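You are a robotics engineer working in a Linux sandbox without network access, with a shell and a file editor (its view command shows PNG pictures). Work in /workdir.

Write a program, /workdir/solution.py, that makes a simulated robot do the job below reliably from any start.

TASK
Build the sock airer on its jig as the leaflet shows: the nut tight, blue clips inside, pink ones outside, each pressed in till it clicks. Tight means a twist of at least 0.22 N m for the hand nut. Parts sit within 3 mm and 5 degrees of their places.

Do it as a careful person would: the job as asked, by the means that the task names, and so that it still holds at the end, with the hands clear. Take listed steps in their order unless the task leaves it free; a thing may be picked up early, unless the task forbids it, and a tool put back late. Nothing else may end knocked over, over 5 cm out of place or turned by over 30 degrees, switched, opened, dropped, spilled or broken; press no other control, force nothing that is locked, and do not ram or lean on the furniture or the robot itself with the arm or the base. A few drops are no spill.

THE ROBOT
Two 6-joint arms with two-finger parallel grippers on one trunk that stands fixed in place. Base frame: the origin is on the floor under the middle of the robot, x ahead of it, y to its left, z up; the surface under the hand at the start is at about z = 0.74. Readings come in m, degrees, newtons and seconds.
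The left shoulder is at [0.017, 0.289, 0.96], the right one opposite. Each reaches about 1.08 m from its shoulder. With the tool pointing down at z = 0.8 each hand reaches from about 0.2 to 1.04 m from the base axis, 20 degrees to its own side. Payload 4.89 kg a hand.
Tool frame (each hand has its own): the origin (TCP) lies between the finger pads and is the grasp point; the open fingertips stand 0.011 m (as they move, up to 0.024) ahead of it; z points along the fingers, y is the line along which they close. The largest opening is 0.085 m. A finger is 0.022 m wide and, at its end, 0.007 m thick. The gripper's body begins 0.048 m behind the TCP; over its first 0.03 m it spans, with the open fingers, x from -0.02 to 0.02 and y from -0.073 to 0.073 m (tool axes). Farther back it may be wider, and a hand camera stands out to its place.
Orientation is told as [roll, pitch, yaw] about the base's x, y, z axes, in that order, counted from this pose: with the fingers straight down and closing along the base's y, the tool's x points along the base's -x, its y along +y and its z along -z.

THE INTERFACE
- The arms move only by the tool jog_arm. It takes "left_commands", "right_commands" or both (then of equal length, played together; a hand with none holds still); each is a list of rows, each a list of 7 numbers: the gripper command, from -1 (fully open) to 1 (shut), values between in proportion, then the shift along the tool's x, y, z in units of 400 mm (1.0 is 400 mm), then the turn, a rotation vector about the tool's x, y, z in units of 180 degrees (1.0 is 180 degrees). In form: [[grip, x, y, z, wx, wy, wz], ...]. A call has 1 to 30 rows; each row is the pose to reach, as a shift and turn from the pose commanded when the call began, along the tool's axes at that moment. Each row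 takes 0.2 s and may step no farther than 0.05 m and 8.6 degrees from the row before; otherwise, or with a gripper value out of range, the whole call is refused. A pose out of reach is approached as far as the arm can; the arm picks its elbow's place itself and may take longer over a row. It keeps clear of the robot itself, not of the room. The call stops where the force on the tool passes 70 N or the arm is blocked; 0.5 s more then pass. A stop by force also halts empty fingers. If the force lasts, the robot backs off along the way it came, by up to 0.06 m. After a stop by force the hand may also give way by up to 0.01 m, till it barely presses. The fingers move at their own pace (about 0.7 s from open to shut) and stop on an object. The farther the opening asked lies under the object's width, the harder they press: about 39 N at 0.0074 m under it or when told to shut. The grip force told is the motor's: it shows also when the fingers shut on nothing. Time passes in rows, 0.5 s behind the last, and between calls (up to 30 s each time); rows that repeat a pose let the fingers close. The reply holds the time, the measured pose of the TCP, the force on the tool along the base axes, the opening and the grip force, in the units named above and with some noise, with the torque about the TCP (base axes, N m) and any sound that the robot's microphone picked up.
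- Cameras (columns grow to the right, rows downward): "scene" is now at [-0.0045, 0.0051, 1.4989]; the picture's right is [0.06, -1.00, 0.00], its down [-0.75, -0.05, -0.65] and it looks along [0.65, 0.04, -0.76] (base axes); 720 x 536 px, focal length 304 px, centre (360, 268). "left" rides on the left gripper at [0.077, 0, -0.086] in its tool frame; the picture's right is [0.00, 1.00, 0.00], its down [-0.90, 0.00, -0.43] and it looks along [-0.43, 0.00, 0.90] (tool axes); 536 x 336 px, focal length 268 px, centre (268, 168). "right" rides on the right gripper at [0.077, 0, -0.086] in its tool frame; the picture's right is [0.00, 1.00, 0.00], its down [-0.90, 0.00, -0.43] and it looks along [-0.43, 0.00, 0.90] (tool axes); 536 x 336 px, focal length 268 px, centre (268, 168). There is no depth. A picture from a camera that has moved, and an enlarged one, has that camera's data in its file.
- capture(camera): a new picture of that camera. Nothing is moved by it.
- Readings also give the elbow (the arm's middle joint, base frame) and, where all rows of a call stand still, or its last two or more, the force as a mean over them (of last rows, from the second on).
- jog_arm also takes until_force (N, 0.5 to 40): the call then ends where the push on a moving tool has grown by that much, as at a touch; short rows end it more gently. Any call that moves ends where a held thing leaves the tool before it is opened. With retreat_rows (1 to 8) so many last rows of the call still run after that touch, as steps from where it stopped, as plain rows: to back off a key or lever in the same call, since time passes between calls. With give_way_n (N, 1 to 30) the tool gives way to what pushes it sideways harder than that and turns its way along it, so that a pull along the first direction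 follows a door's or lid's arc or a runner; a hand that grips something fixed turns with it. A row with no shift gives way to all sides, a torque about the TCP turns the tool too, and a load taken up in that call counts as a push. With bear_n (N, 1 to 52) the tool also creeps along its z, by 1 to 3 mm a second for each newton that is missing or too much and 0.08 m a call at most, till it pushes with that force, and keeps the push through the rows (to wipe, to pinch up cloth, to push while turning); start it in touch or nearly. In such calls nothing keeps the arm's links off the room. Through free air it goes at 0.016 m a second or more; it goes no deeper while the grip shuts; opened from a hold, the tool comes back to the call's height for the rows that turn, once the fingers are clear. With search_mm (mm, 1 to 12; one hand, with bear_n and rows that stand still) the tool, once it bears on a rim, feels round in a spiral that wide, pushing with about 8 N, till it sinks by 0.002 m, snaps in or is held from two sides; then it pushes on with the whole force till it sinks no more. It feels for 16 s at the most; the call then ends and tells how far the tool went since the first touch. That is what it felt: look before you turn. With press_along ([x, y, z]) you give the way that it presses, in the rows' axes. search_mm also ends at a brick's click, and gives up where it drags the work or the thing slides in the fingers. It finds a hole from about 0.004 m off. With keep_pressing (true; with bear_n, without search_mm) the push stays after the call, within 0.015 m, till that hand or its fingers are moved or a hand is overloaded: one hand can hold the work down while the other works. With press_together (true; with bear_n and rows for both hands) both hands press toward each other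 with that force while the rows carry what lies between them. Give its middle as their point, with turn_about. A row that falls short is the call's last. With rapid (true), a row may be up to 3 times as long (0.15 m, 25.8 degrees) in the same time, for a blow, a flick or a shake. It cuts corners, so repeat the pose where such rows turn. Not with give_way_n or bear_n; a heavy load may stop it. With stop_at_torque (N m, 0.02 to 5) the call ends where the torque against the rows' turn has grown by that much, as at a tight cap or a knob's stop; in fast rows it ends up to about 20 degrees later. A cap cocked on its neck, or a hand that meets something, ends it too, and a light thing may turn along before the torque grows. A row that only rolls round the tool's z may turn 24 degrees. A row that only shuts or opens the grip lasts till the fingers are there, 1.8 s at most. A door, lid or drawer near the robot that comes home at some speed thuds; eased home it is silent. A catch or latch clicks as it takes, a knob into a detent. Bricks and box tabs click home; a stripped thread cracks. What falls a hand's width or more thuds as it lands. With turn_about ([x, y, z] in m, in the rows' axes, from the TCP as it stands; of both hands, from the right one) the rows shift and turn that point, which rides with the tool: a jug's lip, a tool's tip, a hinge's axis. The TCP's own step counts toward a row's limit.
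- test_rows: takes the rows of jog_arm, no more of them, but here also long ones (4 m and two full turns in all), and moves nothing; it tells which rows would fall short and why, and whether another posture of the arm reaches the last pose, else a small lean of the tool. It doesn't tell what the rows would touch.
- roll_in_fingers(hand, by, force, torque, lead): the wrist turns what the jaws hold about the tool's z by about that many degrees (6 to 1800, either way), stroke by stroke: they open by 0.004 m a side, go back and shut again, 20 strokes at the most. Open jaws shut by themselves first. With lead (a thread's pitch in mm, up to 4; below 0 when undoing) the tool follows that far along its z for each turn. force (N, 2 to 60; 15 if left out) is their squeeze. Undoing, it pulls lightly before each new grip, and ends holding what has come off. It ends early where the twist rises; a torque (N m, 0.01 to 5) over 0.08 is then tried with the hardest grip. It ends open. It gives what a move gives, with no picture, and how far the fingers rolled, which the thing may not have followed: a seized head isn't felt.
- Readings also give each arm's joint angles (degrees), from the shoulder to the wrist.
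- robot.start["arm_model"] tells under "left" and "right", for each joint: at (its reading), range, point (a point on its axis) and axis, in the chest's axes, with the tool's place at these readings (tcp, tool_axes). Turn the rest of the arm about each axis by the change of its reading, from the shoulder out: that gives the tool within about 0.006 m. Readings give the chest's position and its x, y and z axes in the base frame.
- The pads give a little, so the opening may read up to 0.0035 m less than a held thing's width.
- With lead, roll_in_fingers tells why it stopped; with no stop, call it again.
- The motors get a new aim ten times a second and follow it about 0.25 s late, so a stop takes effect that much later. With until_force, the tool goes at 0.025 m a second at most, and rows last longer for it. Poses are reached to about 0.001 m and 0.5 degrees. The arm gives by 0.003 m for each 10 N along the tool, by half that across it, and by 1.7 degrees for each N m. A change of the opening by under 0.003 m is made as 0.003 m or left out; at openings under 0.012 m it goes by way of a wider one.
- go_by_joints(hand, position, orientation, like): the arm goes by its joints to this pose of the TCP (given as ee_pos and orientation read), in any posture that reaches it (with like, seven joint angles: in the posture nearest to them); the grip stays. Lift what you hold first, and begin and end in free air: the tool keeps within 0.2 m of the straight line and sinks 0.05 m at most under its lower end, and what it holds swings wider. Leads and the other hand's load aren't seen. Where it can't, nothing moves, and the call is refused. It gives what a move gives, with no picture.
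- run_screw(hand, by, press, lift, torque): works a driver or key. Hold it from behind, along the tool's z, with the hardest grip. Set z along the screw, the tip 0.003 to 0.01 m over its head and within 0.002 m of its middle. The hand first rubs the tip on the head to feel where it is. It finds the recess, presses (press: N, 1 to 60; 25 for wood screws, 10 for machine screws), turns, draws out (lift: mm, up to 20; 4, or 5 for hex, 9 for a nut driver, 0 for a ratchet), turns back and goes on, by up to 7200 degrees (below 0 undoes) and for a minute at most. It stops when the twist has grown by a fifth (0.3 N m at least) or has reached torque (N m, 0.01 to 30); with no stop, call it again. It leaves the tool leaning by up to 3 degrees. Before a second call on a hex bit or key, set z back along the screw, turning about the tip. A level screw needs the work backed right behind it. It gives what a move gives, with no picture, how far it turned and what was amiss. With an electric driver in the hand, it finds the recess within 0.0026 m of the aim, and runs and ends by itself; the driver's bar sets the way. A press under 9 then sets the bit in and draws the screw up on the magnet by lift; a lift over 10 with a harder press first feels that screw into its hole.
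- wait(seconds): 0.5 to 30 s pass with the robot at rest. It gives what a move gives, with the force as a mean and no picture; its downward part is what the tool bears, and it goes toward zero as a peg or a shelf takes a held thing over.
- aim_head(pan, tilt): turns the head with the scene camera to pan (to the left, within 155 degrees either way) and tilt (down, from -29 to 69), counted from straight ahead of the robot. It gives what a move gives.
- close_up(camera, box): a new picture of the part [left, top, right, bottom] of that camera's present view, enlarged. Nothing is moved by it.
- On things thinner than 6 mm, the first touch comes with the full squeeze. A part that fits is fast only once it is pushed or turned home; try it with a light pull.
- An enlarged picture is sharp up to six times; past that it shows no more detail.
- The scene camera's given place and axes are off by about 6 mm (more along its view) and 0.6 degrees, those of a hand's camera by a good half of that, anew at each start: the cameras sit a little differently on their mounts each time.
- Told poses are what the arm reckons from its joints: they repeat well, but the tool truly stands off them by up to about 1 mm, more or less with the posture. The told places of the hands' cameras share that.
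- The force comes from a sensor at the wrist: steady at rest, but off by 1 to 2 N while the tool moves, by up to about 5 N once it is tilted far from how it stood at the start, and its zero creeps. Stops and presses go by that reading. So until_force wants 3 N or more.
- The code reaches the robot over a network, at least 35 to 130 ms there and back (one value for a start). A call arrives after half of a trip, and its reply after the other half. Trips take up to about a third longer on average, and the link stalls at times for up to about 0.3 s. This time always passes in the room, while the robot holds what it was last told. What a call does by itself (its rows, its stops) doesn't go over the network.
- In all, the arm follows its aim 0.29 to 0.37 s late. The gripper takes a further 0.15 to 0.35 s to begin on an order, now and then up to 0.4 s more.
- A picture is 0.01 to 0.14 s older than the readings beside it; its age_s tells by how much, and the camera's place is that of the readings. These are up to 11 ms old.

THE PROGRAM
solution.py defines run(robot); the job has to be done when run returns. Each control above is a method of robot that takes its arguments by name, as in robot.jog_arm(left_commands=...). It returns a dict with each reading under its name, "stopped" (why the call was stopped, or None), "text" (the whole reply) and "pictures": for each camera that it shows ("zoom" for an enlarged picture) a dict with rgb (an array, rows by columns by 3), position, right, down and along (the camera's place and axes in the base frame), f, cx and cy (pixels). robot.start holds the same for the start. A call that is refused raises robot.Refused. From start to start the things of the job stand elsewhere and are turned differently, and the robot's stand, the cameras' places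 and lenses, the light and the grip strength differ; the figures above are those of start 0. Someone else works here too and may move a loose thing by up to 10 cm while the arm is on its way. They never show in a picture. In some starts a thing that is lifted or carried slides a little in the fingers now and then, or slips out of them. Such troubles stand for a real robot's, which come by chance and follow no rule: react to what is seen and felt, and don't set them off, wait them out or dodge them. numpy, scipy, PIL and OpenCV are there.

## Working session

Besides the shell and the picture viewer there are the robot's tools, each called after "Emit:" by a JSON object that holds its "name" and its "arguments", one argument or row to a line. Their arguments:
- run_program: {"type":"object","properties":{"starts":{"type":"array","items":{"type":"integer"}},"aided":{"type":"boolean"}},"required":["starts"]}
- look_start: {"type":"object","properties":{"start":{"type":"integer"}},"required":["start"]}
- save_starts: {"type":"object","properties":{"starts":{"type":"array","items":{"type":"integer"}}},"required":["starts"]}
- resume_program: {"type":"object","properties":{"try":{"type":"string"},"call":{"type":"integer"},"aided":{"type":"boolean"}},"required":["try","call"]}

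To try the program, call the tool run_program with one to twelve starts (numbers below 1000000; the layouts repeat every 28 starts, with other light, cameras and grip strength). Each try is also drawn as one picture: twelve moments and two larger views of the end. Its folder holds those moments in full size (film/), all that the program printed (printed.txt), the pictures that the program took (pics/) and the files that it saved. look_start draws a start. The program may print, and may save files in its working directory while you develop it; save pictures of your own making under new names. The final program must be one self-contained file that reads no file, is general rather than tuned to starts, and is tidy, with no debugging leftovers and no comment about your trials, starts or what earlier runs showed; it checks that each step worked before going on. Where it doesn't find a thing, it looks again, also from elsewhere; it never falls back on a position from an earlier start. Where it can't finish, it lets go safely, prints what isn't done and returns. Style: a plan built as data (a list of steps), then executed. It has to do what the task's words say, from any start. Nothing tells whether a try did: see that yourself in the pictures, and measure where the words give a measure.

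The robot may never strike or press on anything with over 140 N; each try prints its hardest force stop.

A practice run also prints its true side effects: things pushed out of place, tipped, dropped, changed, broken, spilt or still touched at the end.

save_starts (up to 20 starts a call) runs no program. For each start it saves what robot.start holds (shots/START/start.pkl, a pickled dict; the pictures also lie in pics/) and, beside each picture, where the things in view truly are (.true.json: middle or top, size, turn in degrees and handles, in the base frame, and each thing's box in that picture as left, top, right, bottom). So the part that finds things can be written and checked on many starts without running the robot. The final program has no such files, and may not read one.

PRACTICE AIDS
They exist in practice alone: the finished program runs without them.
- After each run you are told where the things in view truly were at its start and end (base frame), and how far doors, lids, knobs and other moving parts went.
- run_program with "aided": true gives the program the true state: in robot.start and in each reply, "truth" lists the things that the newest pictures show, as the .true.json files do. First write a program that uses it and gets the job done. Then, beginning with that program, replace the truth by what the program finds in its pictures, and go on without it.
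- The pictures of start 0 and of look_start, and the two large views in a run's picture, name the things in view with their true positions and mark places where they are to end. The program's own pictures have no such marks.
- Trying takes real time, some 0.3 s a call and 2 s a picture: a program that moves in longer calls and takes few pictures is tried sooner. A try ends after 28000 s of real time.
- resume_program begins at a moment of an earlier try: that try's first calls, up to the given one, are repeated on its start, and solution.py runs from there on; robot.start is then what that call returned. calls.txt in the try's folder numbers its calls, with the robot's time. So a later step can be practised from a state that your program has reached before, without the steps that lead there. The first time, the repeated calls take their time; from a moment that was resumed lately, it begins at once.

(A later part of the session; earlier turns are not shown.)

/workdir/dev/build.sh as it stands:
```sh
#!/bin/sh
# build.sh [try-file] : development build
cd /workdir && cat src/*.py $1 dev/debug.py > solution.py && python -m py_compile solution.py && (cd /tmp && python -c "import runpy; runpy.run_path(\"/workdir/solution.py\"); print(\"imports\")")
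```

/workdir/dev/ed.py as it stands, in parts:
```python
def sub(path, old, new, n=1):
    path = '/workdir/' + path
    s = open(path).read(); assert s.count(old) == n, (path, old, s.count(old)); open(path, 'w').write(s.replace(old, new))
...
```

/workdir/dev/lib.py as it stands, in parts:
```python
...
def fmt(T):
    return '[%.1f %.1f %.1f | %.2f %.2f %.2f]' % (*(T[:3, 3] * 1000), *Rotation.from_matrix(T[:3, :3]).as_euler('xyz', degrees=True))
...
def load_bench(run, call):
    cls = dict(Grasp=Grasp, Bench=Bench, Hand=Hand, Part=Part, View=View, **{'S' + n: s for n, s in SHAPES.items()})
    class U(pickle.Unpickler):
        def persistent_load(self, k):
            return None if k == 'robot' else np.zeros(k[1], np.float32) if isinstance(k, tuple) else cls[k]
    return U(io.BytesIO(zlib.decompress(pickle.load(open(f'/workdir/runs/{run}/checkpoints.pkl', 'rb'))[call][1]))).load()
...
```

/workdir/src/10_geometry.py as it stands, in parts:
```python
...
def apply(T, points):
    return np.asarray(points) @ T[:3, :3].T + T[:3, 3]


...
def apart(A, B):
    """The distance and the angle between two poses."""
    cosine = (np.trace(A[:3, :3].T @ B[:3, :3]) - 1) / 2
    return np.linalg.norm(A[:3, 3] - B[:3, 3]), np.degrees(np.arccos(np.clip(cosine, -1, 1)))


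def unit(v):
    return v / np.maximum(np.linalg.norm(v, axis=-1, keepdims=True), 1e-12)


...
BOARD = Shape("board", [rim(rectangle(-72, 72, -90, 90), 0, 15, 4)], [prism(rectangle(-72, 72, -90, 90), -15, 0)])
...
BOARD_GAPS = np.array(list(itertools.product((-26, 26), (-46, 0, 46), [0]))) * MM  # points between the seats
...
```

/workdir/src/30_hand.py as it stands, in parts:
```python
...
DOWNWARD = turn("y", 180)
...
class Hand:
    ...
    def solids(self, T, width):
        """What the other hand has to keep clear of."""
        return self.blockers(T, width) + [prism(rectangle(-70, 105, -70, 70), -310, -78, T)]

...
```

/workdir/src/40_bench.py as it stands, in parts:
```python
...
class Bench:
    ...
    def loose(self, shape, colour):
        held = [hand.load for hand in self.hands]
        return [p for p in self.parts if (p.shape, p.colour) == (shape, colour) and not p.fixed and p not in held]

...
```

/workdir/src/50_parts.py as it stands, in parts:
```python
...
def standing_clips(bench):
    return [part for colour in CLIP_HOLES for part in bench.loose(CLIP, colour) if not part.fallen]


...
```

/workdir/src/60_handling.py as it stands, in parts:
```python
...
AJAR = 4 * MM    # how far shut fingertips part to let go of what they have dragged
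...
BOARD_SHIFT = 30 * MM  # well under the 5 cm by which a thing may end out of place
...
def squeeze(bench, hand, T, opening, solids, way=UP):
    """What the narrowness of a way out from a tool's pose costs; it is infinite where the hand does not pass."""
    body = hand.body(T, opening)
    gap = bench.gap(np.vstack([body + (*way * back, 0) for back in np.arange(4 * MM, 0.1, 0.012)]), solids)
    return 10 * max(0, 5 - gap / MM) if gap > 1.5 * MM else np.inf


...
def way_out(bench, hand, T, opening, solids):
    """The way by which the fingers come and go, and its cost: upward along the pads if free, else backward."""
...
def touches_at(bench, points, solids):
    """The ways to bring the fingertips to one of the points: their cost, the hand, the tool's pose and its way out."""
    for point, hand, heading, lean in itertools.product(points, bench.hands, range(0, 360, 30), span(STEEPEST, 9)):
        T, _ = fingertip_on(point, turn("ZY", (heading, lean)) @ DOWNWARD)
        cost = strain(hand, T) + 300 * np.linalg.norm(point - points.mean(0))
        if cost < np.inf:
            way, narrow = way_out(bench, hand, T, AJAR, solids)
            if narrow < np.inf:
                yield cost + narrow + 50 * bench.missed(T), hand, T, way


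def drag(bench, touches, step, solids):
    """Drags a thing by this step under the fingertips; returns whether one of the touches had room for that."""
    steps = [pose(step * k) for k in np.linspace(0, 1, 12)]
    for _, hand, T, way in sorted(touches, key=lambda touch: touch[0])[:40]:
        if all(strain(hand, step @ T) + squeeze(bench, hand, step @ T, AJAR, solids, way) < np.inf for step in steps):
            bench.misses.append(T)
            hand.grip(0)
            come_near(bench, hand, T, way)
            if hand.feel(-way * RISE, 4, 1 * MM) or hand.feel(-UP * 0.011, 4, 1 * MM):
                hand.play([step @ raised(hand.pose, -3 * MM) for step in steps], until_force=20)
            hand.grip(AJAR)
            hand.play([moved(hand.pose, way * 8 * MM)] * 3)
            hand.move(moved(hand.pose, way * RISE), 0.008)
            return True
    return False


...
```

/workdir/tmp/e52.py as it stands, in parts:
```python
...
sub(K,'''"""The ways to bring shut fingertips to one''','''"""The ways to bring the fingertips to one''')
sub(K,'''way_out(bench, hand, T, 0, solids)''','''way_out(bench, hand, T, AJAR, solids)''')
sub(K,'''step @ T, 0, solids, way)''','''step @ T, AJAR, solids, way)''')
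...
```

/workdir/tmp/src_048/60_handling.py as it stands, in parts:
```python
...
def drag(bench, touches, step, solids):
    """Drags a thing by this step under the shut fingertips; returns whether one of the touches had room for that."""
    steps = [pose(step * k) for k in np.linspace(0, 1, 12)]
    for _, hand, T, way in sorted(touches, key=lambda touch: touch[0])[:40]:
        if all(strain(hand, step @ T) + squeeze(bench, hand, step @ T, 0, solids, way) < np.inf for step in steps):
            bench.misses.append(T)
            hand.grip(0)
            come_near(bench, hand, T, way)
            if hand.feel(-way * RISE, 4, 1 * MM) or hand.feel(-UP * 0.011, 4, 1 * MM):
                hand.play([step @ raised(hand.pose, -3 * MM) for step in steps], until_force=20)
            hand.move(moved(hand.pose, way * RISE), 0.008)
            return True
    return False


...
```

```bash
cd /workdir && cat src/40_bench.py
```

```text
# ---------------------------------------------------------------- the workplace

TABLE = 0.74
FREE = 0.02  # the gap kept in travelling
KNOWN = (1, 2, 0.01, 0.01, 0.01, 0.5)  # the play of a thing that has been measured before


class Part:
    """A thing on the table, where it was last seen, and whether it is built in or lies as it fell."""

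    def __init__(self, shape, colour, T, fixed=False):
        self.shape, self.colour, self.pose, self.fixed, self.fallen = shape, colour, T, fixed, False

    def __str__(self):
        return f"{self.colour or 'airer'} {self.shape.name}"

    @property
    def points(self):
        return apply(self.pose, self.shape.points)


class Bench:
    """What is known of the table, and how the hands get about on it."""

    def __init__(self, robot):
        self.robot = robot
        self.hands = [Hand(robot, "left"), Hand(robot, "right")]
        self.table = TABLE
        self.jig = self.leaflet = None
        self.parts = []
        self.doubt = 0.025  # how far the leaflet may stand from where it was seen
        self.home = None    # the hub's pose as it was found
        self.ground = []    # the outline of all that was seen to lie on the table
        self.built = {}     # the part that each finished step put in
        self.lost = []      # places at which parts went missing, the latest first
        self.grasp = None   # how the last part was taken
        self.misses = []    # poses that are better not tried a second time
        self.board_dragged = False

    def other(self, hand):
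        return self.hands[hand is self.hands[0]]

    def loose(self, shape, colour):
        held = [hand.load for hand in self.hands]
        return [p for p in self.parts if (p.shape, p.colour) == (shape, colour) and not p.fixed and p not in held]

    def forget(self, part):
        """Notes that a part is no longer known to be where it was."""
        self.parts = [each for each in self.parts if each is not part]
        self.lost.insert(0, part.pose[:2, 3])

    def missed(self, T):
        return sum(np.less(apart(T, miss), (0.008, 15)).all() for miss in self.misses)

    def solids(self, without=(), margin=0.0):
        """Everything that stands on the table, but for these parts and those in a hand."""
        skipped = [*without, *(hand.load for hand in self.hands)]
        solids = [] if self.leaflet is None else LEAFLET.solids_at(self.leaflet, self.doubt)
        return solids + [s for p in self.parts if p not in skipped for s in p.shape.solids_at(p.pose, margin)]

    def swung(self, T, angle):
        """A pose turned about the hub's axis."""
        return self.jig.pose @ turn("z", angle) @ inv(self.jig.pose) @ T

    def gap(self, balls, solids):
        return min(clearance(balls, solids), (balls[:, 2] - balls[:, 3]).min() - self.table)

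    def room(self, hand, poses):
        """The least gap that the hand and its load keep in passing these poses."""
        balls = [hand.body(T, hand.width) for T in poses]
        if hand.load:
            balls += [balls_at(T @ hand.hold, hand.load.shape.balls) for T in poses]
        other = self.other(hand)
        return self.gap(np.vstack(balls), self.solids() + (other.solids(other.pose, other.width) if other.load else []))

    def way(self, hand, goal):
        """A free path to the goal: straight if possible, else out from under any rim and over the things between."""
        start = hand.pose
        tightest = self.room(hand, [start, goal]) - 1.5 * MM
        narrow = np.clip(tightest, -3 * MM, 1 * MM)

        def above(T, height, inward=0):
            T = raised(T, max(0.0, self.table + height - T[2, 3]))
            step = unit((hand.shoulder - T[:3, 3]) * (1, 1, 0)) * 0.005
            return next((P for P in (pose(step * k) @ T for k in range(inward, 60)) if hand.spare_reach(P) > 0), T)

        def free(a, b, wanted):
            path = [a] + hand.line(a, b, 0.012)
            between = [T for T in path if min(apart(T, start)[0], apart(T, goal)[0]) > 0.025]
            return (min(map(hand.spare_reach, path)) > -4 * MM and self.room(hand, path) >= min(wanted, tightest)
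                    and (not between or self.room(hand, between) >= wanted))

        if free(start, goal, 0.006 if apart(start, goal)[0] < 0.12 else FREE):
            stops = [start, goal]
        else:
            asides = [start] + [shift(*step) @ start for radius in (0.02, 0.05, 0.09) for step in polygon(radius, 12)]
            out = next((T for wanted, T in itertools.product((0.008, narrow), asides)
                        if free(start, T, min(wanted, tightest)) and free(T, above(T, 0.14), wanted)), start)
            for wanted, inward, height in itertools.product((FREE, 0.006), (0, 30), np.arange(0.1, 0.4, 0.04)):
                stops = [start, out, above(out, height), above(out, height, inward),
                         above(goal, height, inward), above(goal, height), goal]
                if all(free(stops[k], stops[k + 1], narrow if k in (1, 5) else wanted) for k in (2, 4, 3, 1, 5)):
                    break
            else:
                raise NoWay(f"the {hand.name} hand has no free way")
        legs = [(a, b) for a, b in zip(stops, stops[1:]) if not np.allclose(a, b)]
        return [T for a, b in legs for T in hand.line(a, b, 0.03 if hand.load else 0.04) + [b]] or [goal]

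    def go(self, hand, goal):
        """Takes a hand to a pose in free air, with the other one out of the way unless it holds something."""
        if not self.other(hand).load:
            self.park(self.other(hand))
        hand.follow(self.way(hand, goal))

    def park(self, hand):
        if hand.pose[2, 2] > -0.5:  # a level tool has to be turned down before it comes near its shoulder
            hand.follow(self.way(hand, hand.posed((hand.pose + hand.rest)[:3, 3] / 2, -UP, 0)))
        if apart(hand.pose, hand.rest)[0] > 0.02:
            hand.follow(self.way(hand, hand.rest))

    def viewpoint(self, hand, points, distance, roll=None, pointing=-UP):
        """The free pose, nearest to this roll and pointing, from which the camera sees the points."""
        middle, solids = points.mean(0), self.solids([p for p in self.parts if not p.fixed])
        roll = hand.roll(hand.pose) if roll is None else roll
        pointings = [pointing] + [leaning(tilt, bearing(middle - hand.shoulder) + swing)
                                  for tilt in (10, 20, 30, 40, 50) for swing in (0, -40, 40, -80, 80)]
        options = []
        for z, r in itertools.product(pointings, [roll, *span(150, 50)]):
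            T = hand.posed(middle, z, r)
            T = pose(middle - apply(T, hand.mount[:3, 3] + GAZE * distance)) @ T
            if hand.reaches(T, 0.005):
                unseen = hidden(points, apply(T, hand.mount[:3, 3]), solids, 2 * MM).mean()
                options.append((100 * np.linalg.norm(z - pointing) + 0.15 * abs(r - roll) + 200 * unseen, T))
        for _, T in sorted(options, key=lambda option: option[0]):
            if self.room(hand, [T]) > 0.025:
                return T
        raise NoWay(f"the {hand.name} hand finds no place to look from")

    def nearer_hand(self, place):
        return min(self.hands, key=lambda hand: np.linalg.norm(place - hand.shoulder))

    def head_view(self):
        for hand in self.hands:
            self.park(hand)
        picture = self.robot.capture(camera="scene")["pictures"]["scene"]
        return View(picture, grey_of({"rgb": picture["rgb"][len(picture["rgb"]) // 3:, 180:-180]}))


def leaning(tilt, heading):
    """The direction that is so far from straight down, toward this heading."""
    return apply(turn("yz", (-tilt, heading)), -UP)


def find_jig(bench):
    """Finds the jig and the leaflet with the head."""
    for pan, tilt in ((0, 48), (20, 45), (-20, 45), (0, 60)):
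        bench.robot.aim_head(pan=pan, tilt=tilt)
        view = bench.head_view()
        middle = spot_jig(view, bench.table + JIG_HEIGHT)
        if bench.jig is None and middle is not None:
            bench.jig = Part(JIG, None, pose(middle), fixed=True)
            bench.parts.append(bench.jig)
        if bench.leaflet is None:
            places = np.array(list(itertools.product(np.arange(0.5, 1.3, 0.01), span(0.8, 0.01), [bench.table])))
            bench.leaflet = spot_leaflet(view, places, span(45, 3), 0.011)
        if bench.jig and bench.leaflet is not None:
            return
    if not bench.jig:
        raise Trouble("the jig is not to be seen")


def solve_mount(views, poses, level=None):
    """The jig's pose, and the correction to the camera's mount, that agree best with several views of the hub."""
    play = np.array([20 * MM] * 3 + [0.2, 0.2, 10] + [5 * MM] * 3 + [0.5] * 3)
    anchor, x = levelled(poses[0]), np.zeros(12)
    if level is not None:
        anchor[2, 3], play[2] = level, 0.01 * MM
    matches = [view.match(JIG, None, T, 0.5 * MM) for view, T in zip(views, poses)]

    def misses(v):
        jig, error = anchor @ nudge((v * play)[:6]), nudge((v * play)[6:])
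        return np.concatenate([view.misses(m, jig, view.told @ error) for view, m in zip(views, matches)])

    for soft in (20, 3, 1):
        x = least_squares(lambda v: np.r_[softened(misses(v), soft), 5 * v], x, method="lm").x
    if np.median(np.abs(misses(x))) > 1.0:
        raise Trouble("the views of the hub disagree")
    told = nudge(np.mean([twist(inv(view.camera) @ view.told) for view in views], 0))
    return levelled(anchor @ nudge((x * play)[:6])), told @ nudge((x * play)[6:])


def feel_level(bench, hand):
    """The level of the jig's ring, by a light touch."""
    middle = bench.jig.pose[:3, 3]
    place = middle + 0.105 * unit((hand.shoulder - middle) * (1, 1, 0))
    hand.grip(0.02)
    bench.go(hand, hand.posed(place + UP * (FINGERTIP + 0.009), -UP, hand.roll(hand.pose)))
    touched = hand.feel(-UP * 0.018, 4, 0.8 * MM)
    hand.pause()
    level = hand.pose[2, 3] - FINGERTIP
    hand.move(raised(hand.pose, 0.04))
    if not touched:
        raise Trouble("the jig is not where it was seen")
    return level


def calibrate(bench, side):
    """Measures the hub from several sides, and with it how the hand's camera sits."""
    hand = next(hand for hand in bench.hands if hand.name == side)
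    hand.grip(FULL_OPENING)
    jig, views, poses = bench.jig.pose, [], []
    outward = bearing(jig[:3, 3] - hand.shoulder)
    for roll, tilt, swing in ((0, 20, 0), (-70, 25, 80), (-150, 0, 0), (-70, 25, -60),
                              (70, 25, -80), (150, 0, 0), (70, 25, 60)):
        points = apply(jig, JIG.points)
        bench.go(hand, bench.viewpoint(hand, points, 0.19, roll, leaning(tilt, outward + swing)))
        view = hand.snap(points, 0.02 if views else 0.05)
        guess = jig
        if not views:
            middle = spot_jig(view, jig[2, 3])
            guess = jig if middle is None else pose(middle, jig[:3, :3])
            guess = view.best_of(JIG, None, spread(guess, span(6, 2), span(6, 2), yaws=span(30, 4)), 2 * MM)
        guess = view.best_of(JIG, None, spread(guess, span(18, 1.5), span(18, 1.5)), 2 * MM)
        T, seen = fit([view], JIG, None, guess, (20, 20, 10, 1, 1, 5), 3 * MM)
        if seen > 0.6:
            jig = jig if views else T
            views.append(view)
            poses.append(T)
    if len(views) < 5:
        raise Trouble(f"the {side} camera does not make out the hub")
    bench.jig.pose, _ = solve_mount(views, poses)
    bench.jig.pose, correction = solve_mount(views, poses, feel_level(bench, hand))
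    hand.mount = hand.mount @ correction
    bench.home, bench.table = bench.jig.pose, bench.jig.pose[2, 3] - JIG_HEIGHT


def measure_leaflet(bench):
    """Measures more closely where the leaflet stands, so that the hands can work beside it."""
    if bench.leaflet is not None:
        hand, yaw = bench.nearer_hand(bench.leaflet[:3, 3]), bearing(bench.leaflet[:3, 0])
        bench.go(hand, bench.viewpoint(hand, apply(bench.leaflet, LEAFLET.points), 0.5, 0, leaning(45, yaw)))
        hand.grip(FULL_OPENING)
        places = spread(bench.leaflet, span(60, 2), span(60, 2))[:, :3, 3]
        T = spot_leaflet(hand.snap(), places, yaw + span(8, 1), 0.004)
        if T is not None:
            bench.leaflet, bench.doubt = T, 0.0
```

```bash
cd /workdir && python - <<'E'
import sys; sys.path.insert(0,'dev')
import lib
from lib import *
b=load_bench('052_start20',147)
print(fmt(b.jig.pose), [ (c.colour, round(np.linalg.norm((c.pose-b.jig.pose)[:2,3]),3)) for c in standing_clips(b)])
boards=b.loose(BOARD,'wood'); print(fmt(boards[0].pose))
c=min(standing_clips(b), key=lambda c: apart(c.pose, b.jig.pose)[0])
away=(c.pose - b.jig.pose)[:3, 3] * (1, 1, 0); step=unit(away)*BOARD_SHIFT; print(step)
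for aj in (0,.004):
    lib.AJAR=aj
    t=sorted(touches_at(b, apply(boards[0].pose, BOARD_GAPS), b.solids(boards)),key=lambda t:t[0])
    print(aj,len(t),[(round(x[0]),x[1].name,fmt(x[2]@DOWNWARD)) for x in t[:4]])
E
grep -n "BOARD_GAPS" src/10_geometry.py; ls runs | grep ^041; for r in runs/041*; do echo $r $(cat $r/printed.txt | head -3 | tr '\n' ' ' | cut -c1-200); done
```

```text
[674.9 99.5 816.9 | 0.00 0.00 30.13] [('blue', np.float64(0.297)), ('blue', np.float64(0.328)), ('blue', np.float64(0.294)), ('blue', np.float64(0.159)), ('blue', np.float64(0.19)), ('blue', np.float64(0.226)), ('pink', np.float64(0.25)), ('pink', np.float64(0.271)), ('pink', np.float64(0.203)), ('pink', np.float64(0.228)), ('pink', np.float64(0.259)), ('pink', np.float64(0.266))]
[801.6 -107.8 753.9 | 0.00 0.00 164.19]
[ 0.018 -0.024 -0.   ]
0 15 [(42, 'right', '[826.6 -114.8 778.4 | 0.00 -0.00 150.00]'), (42, 'right', '[826.6 -114.8 778.4 | -0.00 0.00 -30.00]'), (42, 'right', '[776.6 -100.7 778.4 | 0.00 -0.00 150.00]'), (42, 'right', '[776.6 -100.7 778.4 | -0.00 0.00 -30.00]')]
0.004 0 []
269:BOARD_GAPS = np.array(list(itertools.product((-26, 26), (-46, 0, 46), [0]))) * MM  # points between the seats
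041_start112
041_start114
041_start117
041_start119
041_start121
041_start123
041_start125
041_start128
041_start132
041_start134
041_start137
041_start139
runs/041_start112 The airer is built.
runs/041_start114 fit arm 3: stopped in row 6 (left hand): the held thing left the tool; the commanded pose is now the measured one fit pink clip 5: the pink clip stops 13 mm over its seat free the hands: stopped in ro
runs/041_start117 The airer is built.
runs/041_start119 The airer is built.
runs/041_start121 fit arm 1: stopped in row 6 (right hand): the held thing left the tool; the commanded pose is now the measured one fit arm 1: stopped in row 5 (left hand): the held thing left the tool; the commanded
runs/041_start123 fit arm 1: stopped in row 1 (left hand): the held thing left the tool; the commanded pose is now the measured one fit pink clip 5: stopped in row 9 (right hand): the held thing left the tool; the comm
runs/041_start125 fit arm 1: stopped in row 6 (left hand): the held thing left the tool; the commanded pose is now the measured one fit arm 4: stopped in row 5 (left hand): the held thing left the tool; the commanded p
runs/041_start128 The airer is built.
runs/041_start132 The airer is built.
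runs/041_start134 The airer is built.
runs/041_start137 The airer is built.
runs/041_start139 The airer is built.
```

```bash
cd /workdir && python - <<'E'
import sys; sys.path.insert(0,'dev')
from ed import *
sub(K,'way_out(bench, hand, T, AJAR, solids)','way_out(bench, hand, T, 0, solids)')
sub(K,'squeeze(bench, hand, step @ T, AJAR, solids, way)','squeeze(bench, hand, step @ T, 0, solids, way)')
E
grep -n AJAR src/*.py; awk 'length>120{print FILENAME": "FNR}' src/*.py; cat src/10_geometry.py src/20_vision.py
```

```text
src/60_handling.py:4:AJAR = 4 * MM    # how far shut fingertips part to let go of what they have dragged
src/60_handling.py:454:            hand.grip(AJAR)
"""Builds the sock airer on its jig: six arms, the hand nut, six blue and six pink clips.

Each hand camera is calibrated on the hub. Parts are found by colour and measured by fitting
their edges: where they lie, in the fingers, and once more where they were put.
Poses are 4 x 4 matrices, lengths are in metres and angles in degrees.
"""
import contextlib
import copy
import itertools
from collections import namedtuple

import cv2
import numpy as np
from scipy import ndimage
from scipy.optimize import least_squares
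from scipy.spatial.transform import Rotation

MM = 0.001
UP = np.array([0.0, 0.0, 1.0])


class Trouble(Exception):
    """Something did not go as planned; the step may be tried again."""


class NoWay(Trouble):
    """A hand cannot get to a place; nothing has moved."""


# ---------------------------------------------------------------- poses

def pose(position=(0, 0, 0), axes=np.eye(3)):
    T = np.eye(4)
    T[:3, :3], T[:3, 3] = axes, position
    return T


def turn(axes, degrees):
    return pose(axes=Rotation.from_euler(axes, degrees, degrees=True).as_matrix())


def shift(x=0.0, y=0.0, z=0.0):
    return pose((x, y, z))


def raised(T, height):
    return shift(z=height) @ T


def moved(T, step):
    return pose(step) @ T


def inv(T):
    return pose(-T[:3, :3].T @ T[:3, 3], T[:3, :3].T)


def apply(T, points):
    return np.asarray(points) @ T[:3, :3].T + T[:3, 3]


def nudge(v):
    """The pose for three shifts and a rotation vector."""
    return pose(v[:3], cv2.Rodrigues(np.radians(np.asarray(v[3:6], float)))[0])


def twist(T):
    """The inverse of nudge."""
    return np.r_[T[:3, 3], Rotation.from_matrix(T[:3, :3]).as_rotvec(degrees=True)]


def apart(A, B):
    """The distance and the angle between two poses."""
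    cosine = (np.trace(A[:3, :3].T @ B[:3, :3]) - 1) / 2
    return np.linalg.norm(A[:3, 3] - B[:3, 3]), np.degrees(np.arccos(np.clip(cosine, -1, 1)))


def unit(v):
    return v / np.maximum(np.linalg.norm(v, axis=-1, keepdims=True), 1e-12)


def tilt_of(T):
    return np.degrees(np.arccos(np.clip(T[2, 2], -1, 1)))


def bearing(v):
    return np.degrees(np.arctan2(v[1], v[0]))


def levelled(T):
    return pose(T[:3, 3]) @ turn("z", bearing(T[:3, 0]))


# ---------------------------------------------------------------- shapes

def polygon(radius, sides, x=0.0):
    angles = np.arange(sides) * 2 * np.pi / sides
    return np.c_[x + radius * np.cos(angles), radius * np.sin(angles)]


def rectangle(x0, x1, y0, y1):
    return np.array([(x0, y0), (x1, y0), (x1, y1), (x0, y1)], float)


def prism(outline, low, high, frame=np.eye(4)):
    """The planes of a convex solid, sides first. The outline runs anticlockwise, in mm."""
    corners = np.asarray(outline) * MM
    out = unit(np.roll(corners, -1, 0) - corners)[:, ::-1] * (1, -1)
    sides = np.c_[out, np.zeros(len(out)), -(out * corners).sum(1)]
    return np.vstack([sides, (0, 0, 1, -high * MM), (0, 0, -1, low * MM)]) @ inv(frame)


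def edge(a, b, face, wall, depth, spacing, frame=np.eye(4)):
    """Samples of a straight edge given in mm: point, direction, both normals, the wall's depth.

    An edge is used where it is an outline, or where its wall shows some pixels wide.
    """
    a, b = np.array(a, float), np.array(b, float)
    count = max(1, int(np.linalg.norm(b - a) / spacing))
    points = apply(frame, np.linspace(a, b, count + 2)[1:-1] * MM)
    vectors = unit(np.array([b - a, face, wall], float)) @ frame[:3, :3].T
    return np.c_[points, np.tile(np.r_[vectors.ravel(), depth * MM], (count, 1))]


def rim(outline, z, depth, spacing, frame=np.eye(4)):
    """The edges round a face that looks up; a hole's outline runs clockwise."""
    return np.vstack([edge((*a, z), (*b, z), UP, (b[1] - a[1], a[0] - b[0], 0), depth, spacing, frame)
                      for a, b in zip(outline, np.roll(outline, -1, 0))])


def hidden(points, eye, solids, inset=0.0):
    """Which points a solid hides from the eye."""
    result = np.zeros(len(points), bool)
    for planes in solids:
        start = points @ planes[:, :3].T + planes[:, 3] + inset
        rate = (eye - points) @ planes[:, :3].T + 1e-15
        crossing = -start / rate
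        enter = np.where(rate < 0, crossing, 0).max(1).clip(0)
        result |= enter < np.where(rate > 0, crossing, 1).min(1).clip(None, 1)
    return result


def clearance(balls, solids):
    """The least gap between balls (centre, radius) and solids."""
    least = np.inf
    middle = balls[:, :3].mean(0)
    size = (np.linalg.norm(balls[:, :3] - middle, axis=1) + balls[:, 3]).max()
    for planes in solids:
        if (planes[:, :3] @ middle + planes[:, 3]).max() - size > least:
            continue
        outside = balls[:, :3] @ planes[:, :3].T + planes[:, 3]
        side, cap = outside[:, :-2].max(1), outside[:, -2:].max(1)
        gap = np.where((side > 0) & (cap > 0), np.hypot(side, cap), np.maximum(side, cap))
        least = min(least, (gap - balls[:, 3]).min())
    return least


def balls_at(T, balls):
    return np.c_[apply(T, balls[:, :3]), balls[:, 3]]


class Shape:
    """A rigid thing: edges to look for, solids that hide and obstruct, and balls that fill it."""

    def __init__(self, name, edges, solids, balls=(), key=(0, 0, 0), handle=(0, 0, 0), grips=(0,), lean=0,
                 symmetry=360, rests=()):
        self.name, self.edges, self.solids = name, np.vstack(edges), solids
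        self.points = self.edges[::3, :3]
        self.balls = np.array(balls, float).reshape(-1, 4) * MM
        self.key = np.array(key) * MM        # the point that has to meet its seat
        self.handle = np.array(handle) * MM  # the size of the block, just under its origin, by which it is held
        self.width = self.handle[1]          # between the fingers while it is built in
        self.grips = np.array(grips) * MM    # where along the handle it may be taken, the best first
        self.lean = lean                     # how far the tool may lean while it is built in
        self.symmetry = symmetry             # the least turn that leaves it the same
        self.rests = rests                   # groups of sides that may be up while it is righted, the best first

    def solids_at(self, T, margin=0.0):
        back = inv(T)
        return [planes @ back - (0, 0, 0, margin) for planes in self.solids]


DEEP = 1e6
OVER = turn("x", 180)
SIDES_UP = [np.eye(4), turn("y", 90), turn("y", -90), turn("x", 90), turn("x", -90), OVER]

# The jig with the hub. Origin: on the hub's axis, at the level where the arms lie; x through a pin.
JIG_HEIGHT, PIN_RADIUS, PIN_HEIGHT, STUD_HEIGHT = 78 * MM, 26 * MM, 11 * MM, 26.3 * MM
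WEDGE = np.array([(22.22, -2.32), (40.35, -13.13), (40.35, 13.13), (22.22, 2.32)])
SLOTS = [turn("z", 60 * k) for k in range(6)]
JIG = Shape(
    "jig",
    [rim(WEDGE, 9, DEEP, 2.5, slot @ turn("z", 30)) for slot in SLOTS]
    + [rim(polygon(3.07, 10, 26), 10.25, DEEP, 9, slot) for slot in SLOTS]
    + [rim(polygon(68.05, 80)[::-1], 0, 6, 9)],
    [prism(WEDGE, 0, 9, slot @ turn("z", 30)) for slot in SLOTS]
    + [prism(polygon(4.5, 8), 0, 26.3), prism(polygon(148, 36), -20, 0)])

# The four posts on which the jig stands. Origin: that of the jig; x through a post.
QUARTERS = [turn("z", 90 * k) for k in range(4)]
POSTS = Shape(
    "posts",
    [rim(polygon(11, 12, 112), z, 0, 9, quarter) for quarter in QUARTERS for z in (-70, -55, -40)],
    [prism(polygon(radius, 10, 112), -78, top, quarter)
     for quarter in QUARTERS for radius, top in ((16, -20), (25, -75))])

# An arm. Origin: the middle of its ribbed face; x from the pin's hole toward the outer end.
ARM_HEIGHT = 12 * MM
PIN_HOLE, CLIP_HOLES = -55 * MM, {"blue": -3 * MM, "pink": 51 * MM}
ARM_FACES = (np.eye(4), shift(z=-ARM_HEIGHT) @ OVER)
ARM_RIBS = (rectangle(-35, -15, -3, 3), rectangle(9, 39, -3, 3))
ARM = Shape(
    "arm",
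    [rim(rectangle(-63, 63, -8, 8), 0, 12, 2.5, face) for face in ARM_FACES]
    + [rim(polygon(radius, 20, x)[::-1], 0, DEEP, 9, face)
       for face in ARM_FACES for x, radius in ((-55, 3.47), (-3, 2.92), (51, 2.92))],
    [prism(rectangle(-63, 63, -8, 8), -12, 0)] + [prism(rib, 0, 2.5) for rib in ARM_RIBS],
    [(x, y, -6, 6.5) for x in range(-57, 58, 19) for y in (-3, 3)],
    key=(-55, 0, -12), handle=(126, 16, 12), grips=(-8, 8, -22, 24, 40, -40, 56, -56), lean=30,
    rests=(SIDES_UP[1:3], SIDES_UP[3:]))
RIBS = Shape("ribs", [rim(rib, 2.5, DEEP, 2.5) for rib in ARM_RIBS], ARM.solids)

# The hand nut, taken as round. Origin: the middle of the knob's top.
NUT_HEIGHT, NUT_PITCH, NUT_FLIP = 24 * MM, 1.25, shift(z=-44 * MM) @ OVER
NUT = Shape(
    "nut",
    [rim(polygon(16.75, 48), 0, 20, 9), rim(polygon(4.24, 30)[::-1], 0, DEEP, 9),
     rim(polygon(38.1, 60), -20, 4, 9), rim(polygon(38.1, 60), 24, 4, 9, OVER)],
    [prism(polygon(16.9, 16), -20, 0), prism(polygon(38.1, 20), -24, -20)],
    [(x, y, -22, 3) for x, y in polygon(36, 16)] + [(0, 0, -11, 13)],
    key=(0, 0, -24), handle=(33.5, 33.5, 19.5), symmetry=30,
    rests=([turn("y", 40)], [turn("y", 55)], [turn("y", 68)]))  # from its rim it tips on to its flange

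# A clip. Origin: the middle of its jaws' end; the stud points along -z, y is across its flat sides.
CLIP_HEIGHT, CLIP_STUD = 55 * MM, 8 * MM
CLIP_SIDES = [turn("z", yaw) @ turn("x", 90) for yaw in (0, 180)]
CLIP_PROFILE = np.array([(6.6, -46.8), (10.4, -46.8), (6.62, -24.5), (5.92, -4.65), (3.6, 0), (0.38, 0)])
CLIP_HEAD = np.array(list(itertools.product((-3, 3), (-3, 0, 3), (-1, -5, -10)))) * MM  # points inside the jaws


def clip_edges(side):
    """The edges of one half of a clip: round both flat sides, and from one of them to the other."""
    walls = [(b[1] - a[1], a[0] - b[0], 0) for a, b in zip(CLIP_PROFILE, CLIP_PROFILE[1:])] + [(-1, 0, 0)]
    edges = []
    for a, b, wall, next_wall in zip(CLIP_PROFILE, CLIP_PROFILE[1:], walls, walls[1:]):
        edges += [edge((*a, z), (*b, z), (0, 0, z), wall, 0, 1.0, side) for z in (-6, 6)]
        edges += [edge((*b, -5), (*b, 5), wall, next_wall, 0, 0.6, side)] if np.cross(wall, next_wall)[2] > 0 else []
    return np.vstack(edges)


def both_halves(profile):
    return prism(np.vstack([profile, profile[::-1] * (-1, 1)]), -6, 6, CLIP_SIDES[0])


CLIP = Shape(
    "clip",
    [clip_edges(side) for side in CLIP_SIDES],
    [both_halves(CLIP_PROFILE[2:5]), both_halves(CLIP_PROFILE[1:3]),
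     prism(polygon(6.5, 12), -55, -51), prism(polygon(2.8, 8), -63, -47)],
    [(0, 0, -7, 8), (0, 0, -23, 9), (0, 0, -41, 12), (0, 0, -53, 7), (0, 0, -60, 3)],
    key=(0, 0, -63), handle=(13.2, 12, 47), grips=(0, -4, 4, -16, 16, -23, 23), lean=36, symmetry=180,
    rests=(SIDES_UP[1:5],))

# The board in which the clips stand. Origin: the middle of its top.
BOARD_HEIGHT, BOARD_HALVES = 15 * MM, (72 * MM, 90 * MM)
BOARD = Shape("board", [rim(rectangle(-72, 72, -90, 90), 0, 15, 4)], [prism(rectangle(-72, 72, -90, 90), -15, 0)])
SOCKET = Shape("socket", [rim(rectangle(-3.2, 3.2, -3.2, 3.2)[::-1], 0, DEEP, 1)], [])
BOARD_SEATS = np.array([shift(x * MM, y * MM, CLIP_HEIGHT) for x in (-52, 0, 52) for y in (-69, -23, 23, 69)])
BOARD_GAPS = np.array(list(itertools.product((-26, 26), (-46, 0, 46), [0]))) * MM  # points between the seats

# The leaflet, a tent of card, with a margin. Origin: the middle of its lower edge; it leans toward x.
LEAFLET = Shape("leaflet", [rim(rectangle(0, 305, -215, 215), 0, 0, 25, shift(z=0.005) @ turn("y", -60))],
                [prism([(-12, 0), (250, 0), (165, 280), (145, 280)], -225, 225, turn("x", 90))])


# ---------------------------------------------------------------- pictures

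COLOURS = {  # what has to be positive, given log(red / green) and log(blue / green) with the table's grey at zero
    "green": lambda a, b: (-0.22 - a, 0.02 + 0.2 * a - b),
    "blue": lambda a, b: (-0.25 - a, b - 0.17),
    "pink": lambda a, b: (a - 0.28, b + 0.13),
    "yellow": lambda a, b: (a + 0.05, -0.21 - 0.6 * np.maximum(a, 0.1) - 0.5 * b),
    "wood": lambda a, b: (a - 0.1, -0.2 - b, 0.42 + 1.2 * a + b),
    None: lambda a, b: (np.ones(a.shape),),
}


def chroma(rgb):
    logs = np.log(rgb + 4.0)
    return np.stack([logs[..., 0] - logs[..., 1], logs[..., 2] - logs[..., 1]], -1)


def grey_of(picture):
    """The camera's colour cast, from the greyish middle of a picture."""
    rgb = cv2.blur(picture["rgb"].astype(np.float32), (5, 5))
    rgb = rgb[len(rgb) // 8:len(rgb) * 2 // 3]
    tint = chroma(rgb)
    return np.median(tint[(rgb.min(2) > 30) & (np.abs(tint).max(2) < 0.3)], 0)


def lookup(image, pixels):
    pixels = pixels.astype(np.float32)
    return cv2.remap(image, pixels[..., 0], pixels[..., 1], cv2.INTER_LINEAR)


class View:
    """A picture, the pose of its camera and the solids that may stand in its way."""

    def __init__(self, picture, grey, camera=None, blockers=()):
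        axes = np.array([picture["right"], picture["down"], picture["along"]]).T
        self.told = pose(picture["position"], Rotation.from_matrix(axes).as_matrix())
        self.camera = self.told if camera is None else camera
        self.f, self.centre = picture["f"], np.array([picture["cx"], picture["cy"]]) - 0.5
        self.image = cv2.GaussianBlur(picture["rgb"].astype(np.float32), (0, 0), 0.8)
        self.grey, self.blockers = grey, list(blockers)

    def behind(self, solids):
        """The same view with more in its way."""
        view = copy.copy(self)
        view.blockers = self.blockers + solids
        return view

    def project(self, points, camera=None):
        local = apply(inv(self.camera if camera is None else camera), points)
        return self.centre + self.f * local[..., :2] / np.maximum(local[..., 2:], 1e-3)

    def on_level(self, pixels, z):
        """Where the rays through these pixels meet the level z."""
        rays = np.c_[(pixels - self.centre) / self.f, np.ones(len(pixels))] @ self.camera[:3, :3].T
        return self.camera[:3, 3] + rays * (z - self.camera[2, 3]) / np.minimum(rays[:, 2:], -1e-3)

    def within(self, pixels, margin=5):
        return ((pixels > margin) & (pixels < np.array(self.image.shape[1::-1]) - margin - 1)).all(-1)

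    def scale(self, points):
        """Pixels to the metre at these points."""
        return self.f / np.maximum(apply(inv(self.camera), points)[..., 2], 1e-3)

    def has_colour(self, rgb, colour, leeway=0.13):
        """Where the colour shows; the leeway allows for gloss and blur."""
        tint = chroma(rgb) - self.grey
        return np.min(COLOURS[colour](tint[..., 0], tint[..., 1]), 0) > -leeway

    def mask(self, colour):
        return (self.has_colour(self.image, colour, 0) & (self.image.max(2) > 18)).astype(np.float32)

    def shows(self, points):
        return self.within(self.project(points)) & ~hidden(points, self.camera[:3, 3], self.blockers)

    def edges(self, shape, T):
        """The shape's edge samples that this view shows: points, directions, ways out, creases."""
        E, eye = shape.edges, apply(inv(T), self.camera[:3, 3])
        sight = unit(eye - E[:, :3])
        face, wall = (E[:, 6:9] * sight).sum(1), (E[:, 9:12] * sight).sum(1)
        world = apply(T, E[:, :3])
        wide = wall * E[:, 12] * self.scale(world) > 4
        keep = np.where(wall > 0, wide | (face <= 0) & (E[:, 12] == 0), face > 0)
        keep &= self.shows(world) & ~hidden(E[:, :3], eye, shape.solids, 0.3 * MM)
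        out = np.where(face[:, None] > 0, E[:, 9:12], E[:, 6:9])
        crease = (face > 0) & (wall > 0) & (E[:, 6:9] @ T[2, :3] > 0.7)
        return E[keep, :3], E[keep, 3:6], out[keep], crease[keep]

    def normals(self, T, points, along, out):
        """Pixels and outward picture normals of edge samples, for one pose or for a stack of them."""
        pixels, ahead, beyond = (self.project(p @ T[..., :3, :3].swapaxes(-1, -2) + T[..., None, :3, 3])
                                 for p in (points, points + along * 1e-4, points + out * 1e-4))
        normals = unit(ahead - pixels)[..., ::-1] * (1, -1)
        return pixels, normals * np.sign(((beyond - pixels) * normals).sum(-1, keepdims=True))

    def best_of(self, shape, colour, poses, slack):
        """Of many like poses, the one whose edges lie within slack of the strongest contrasts."""
        unblocked, poses, scores = copy.copy(self), np.asarray(poses), []
        unblocked.blockers = []
        points, along, out, _ = unblocked.edges(shape, poses[len(poses) // 2])
        if len(points) < 8:
            return poses[len(poses) // 2]
        reach = max(2.0, slack * self.scale(poses[0][:3, 3]))
        for first in range(0, len(poses), 500):
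            pixels, normals = self.normals(poses[first:first + 500], points, along, out)
            inner, outer = (lookup(self.image, pixels + normals * side) for side in (-reach, reach))
            contrast = np.linalg.norm(inner - outer, axis=2) / (np.linalg.norm(inner, axis=2) + 20)
            scores += list((contrast.clip(0, 0.3) * self.has_colour(inner, colour) * self.within(pixels, reach)).sum(1))
        return poses[np.argmax(scores)]

    def match(self, shape, colour, T, slack):
        """Picture edges near the shape's: model points, pixels, normals, and how many were sought."""
        points, along, out, crease = self.edges(shape, T)
        if not len(points):
            return points, np.zeros((0, 2)), np.zeros((0, 2)), 0
        pixels, normals = self.normals(T, points, along, out)
        reach = max(3, int(slack * self.scale(apply(T, points)).mean()))
        steps = np.arange(-reach - 3, reach + 4)
        line = pixels[:, None] + normals[:, None] * steps[:, None]
        beside = normals[:, None, ::-1] * (1, -1)
        profile = np.mean([lookup(self.image, line + beside * k) for k in (-1.5, 0, 1.5)], 0)
        change = profile[:, 3:-1] - profile[:, 1:-3]
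        slope = np.linalg.norm(change, axis=2)
        before, peak, after = slope[:, :-2], slope[:, 1:-1], slope[:, 2:]
        valid = (peak > before) & (peak >= after) & (peak > 4 + slope.min(1)[:, None]) & self.within(line[:, 3:-3], 3)
        valid &= self.has_colour(profile[:, :-6], colour) & ~(crease[:, None] & (change[:, 1:-1].sum(2) > 0))
        score = valid * peak * np.exp(-(steps[3:-3] / reach) ** 2)
        found = np.flatnonzero(score.max(1) > 0)
        at = found, score.argmax(1)[found]
        offset = steps[3:-3][at[1]] + 0.5 * (before[at] - after[at]) / (before[at] - 2 * peak[at] + after[at])
        return points[found], pixels[found] + normals[found] * offset[:, None], normals[found], len(points)

    def misses(self, matches, T, camera=None):
        """How far, in pixels, matched edges lie from those of the shape at T."""
        points, pixels, normals, _ = matches
        return ((self.project(apply(T, points), camera) - pixels) * normals).sum(1)

    def plan(self, colour, z):
        """The colour's mask laid on the level z, as a map of the table."""
        grid = np.dstack([*MAP, np.full(MAP[0].shape, z)])
        plan = lookup(self.mask(colour), self.project(grid).clip(-9, 9999))
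        plan[plan > 0] *= self.shows(grid[plan > 0])
        return plan


CELL = 2 * MM
MAP = np.meshgrid(np.arange(0.2, 1.3, CELL), np.arange(-0.8, 0.9, CELL))


def on_map(cells):
    return np.array([MAP[0][0, 0], MAP[1][0, 0]]) + np.asarray(cells) * CELL


def softened(misses, soft):
    """Residuals whose squares make a Cauchy loss, so that stray edges count little."""
    return np.sign(misses) * soft * np.sqrt(np.log1p((misses / soft) ** 2))


def fit(views, shape, colour, T, play, slack=2.5 * MM, anchor=None):
    """The pose near T that fits the views, and the share of its edges that were seen.

    play tells how far each of the six coordinates may be expected to lie from the anchor, in mm and degrees.
    """
    anchor = T if anchor is None else anchor
    play = np.asarray(play) * (MM, MM, MM, 1, 1, 1)
    x = twist(inv(anchor) @ T) / play
    scale = np.mean([view.scale(T[:3, 3]) for view in views])

    def misses(v):
        moved = anchor @ nudge(v * play)
        return np.concatenate([view.misses(found, moved) for view, found in zip(views, matches)])

    for share in (1, 0.7, 0.4, 0.3, 0.2, 0.2):
        matches = [view.match(shape, colour, T, slack * share) for view in views]
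        if len(misses(x)) < 12:
            return T, 0.0
        soft = max(0.7, 0.3 * slack * share * scale)
        x = least_squares(lambda v: np.r_[softened(misses(v), soft), v], x, method="lm", max_nfev=60).x
        T = anchor @ nudge(x * play)
    return T, (np.abs(misses(x)) < max(1.2, 0.15 * slack * scale)).sum() / sum(found[3] for found in matches)


def best_seen(fits):
    return max(fits, key=lambda found: found[1], default=(None, 0.0))


def play_on(normal, slide, swing, stiff=0.01):
    """The play of a thing that can slide and swing on a plane; normal is in the thing's axes."""
    across = np.arange(3) == np.abs(normal).argmax()
    return np.r_[np.where(across, stiff, slide), np.where(across, swing, stiff)]


def spread(T, xs=(0,), ys=(0,), zs=(0,), pitches=(0,), yaws=(0,)):
    """A grid of poses round T, in mm and degrees along its own axes."""
    grid = np.array(list(itertools.product(xs, ys, zs, (0,), pitches, yaws)), float)
    poses = np.tile(np.eye(4), (len(grid), 1, 1))
    poses[:, :3, 3], poses[:, :3, :3] = grid[:, :3] * MM, Rotation.from_rotvec(grid[:, 3:], degrees=True).as_matrix()
    return T @ poses


def span(reach, step):
    return np.arange(-reach, reach + step / 2, step)


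def spot_jig(view, z):
    """The middle of the wooden disc with the pale hub in it, or None."""
    radius = np.hypot(*np.meshgrid(span(0.15, CELL), span(0.15, CELL)))
    ring, hub = (radius > 0.048) & (radius < 0.13), radius < 0.04
    score = cv2.filter2D(view.plan("wood", z), -1, (ring / ring.sum() - hub / hub.sum()).astype(np.float32))
    _, best, _, cell = cv2.minMaxLoc(score)
    return np.r_[on_map(cell), z] if best > 0.45 else None


def spot_leaflet(view, places, yaws, slack):
    """Of these places and turns, the pose at which the leaflet's outline is lighter inside than outside, or None."""
    paper = np.log(cv2.morphologyEx(view.image.mean(2), cv2.MORPH_CLOSE, np.ones((7, 7))) + 5)
    found, best = None, 0.6
    for yaw in yaws:
        outline, out = (apply(turn("z", yaw), LEAFLET.edges[:, k:k + 3]) for k in (0, 9))
        inner, outer = (lookup(paper, view.project(places[:, None] + outline + out * side)) for side in (-slack, slack))
        score = ((inner - outer) / 0.15).clip(-1, 1).mean(1)
        if score.max() > best:
            found, best = pose(places[score.argmax()]) @ turn("z", yaw), score.max()
    return found


def spot_blotches(plan):
    """The places at which a map holds something of a part's size, the largest first."""
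    solid = cv2.morphologyEx((plan > 0.5).astype(np.uint8), cv2.MORPH_OPEN, np.ones((3, 3)))
    _, _, stats, middles = cv2.connectedComponentsWithStats(solid)
    areas = stats[:, cv2.CC_STAT_AREA]
    return [on_map(middles[k]) for k in np.argsort(-areas)[:10] if 20 < areas[k] < 4000]


def spot_patches(plan, length, width, least=0.5):
    """The places (x, y, yaw) at which a map holds patches of this size."""
    rows, columns = np.nonzero(plan > 0.5)
    if len(rows) * CELL ** 2 < least * length * width:
        return []
    half = int((np.hypot(length, width) / 2 + 0.012) / CELL)
    corner = np.maximum((columns.min() - half, rows.min() - half), 0)
    plan = plan[corner[1]:rows.max() + half, corner[0]:columns.max() + half].copy()
    grid = np.dstack(np.meshgrid(span(half, 1), span(half, 1))) * CELL
    yaws, kernels, found = np.arange(0, 180, 5), [], []
    for yaw in yaws:
        outside = (np.abs(grid @ turn("z", yaw)[:2, :2]) - (length / 2, width / 2)).max(2)
        inside, round_it = outside < 0, (outside > 0.003) & (outside < 0.012)
        kernels.append((inside / inside.sum() - 0.6 * round_it / round_it.sum()).astype(np.float32))
    while len(found) < 12:
        scores = np.array([cv2.filter2D(plan, -1, kernel, borderType=cv2.BORDER_CONSTANT) for kernel in kernels])
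        k, row, column = np.unravel_index(scores.argmax(), scores.shape)
        if scores.max() < least:
            break
        found.append((*on_map(corner + (column, row)), yaws[k]))
        box = cv2.boxPoints(((float(column), float(row)), (length / CELL + 4, width / CELL + 4), float(yaws[k])))
        cv2.fillConvexPoly(plan, box.round().astype(np.int32), 0)
    return found
```

```bash
cd /workdir && dev/build.sh && rm -rf tmp/src_053 && cp -r src tmp/src_053
```

```text
imports
```

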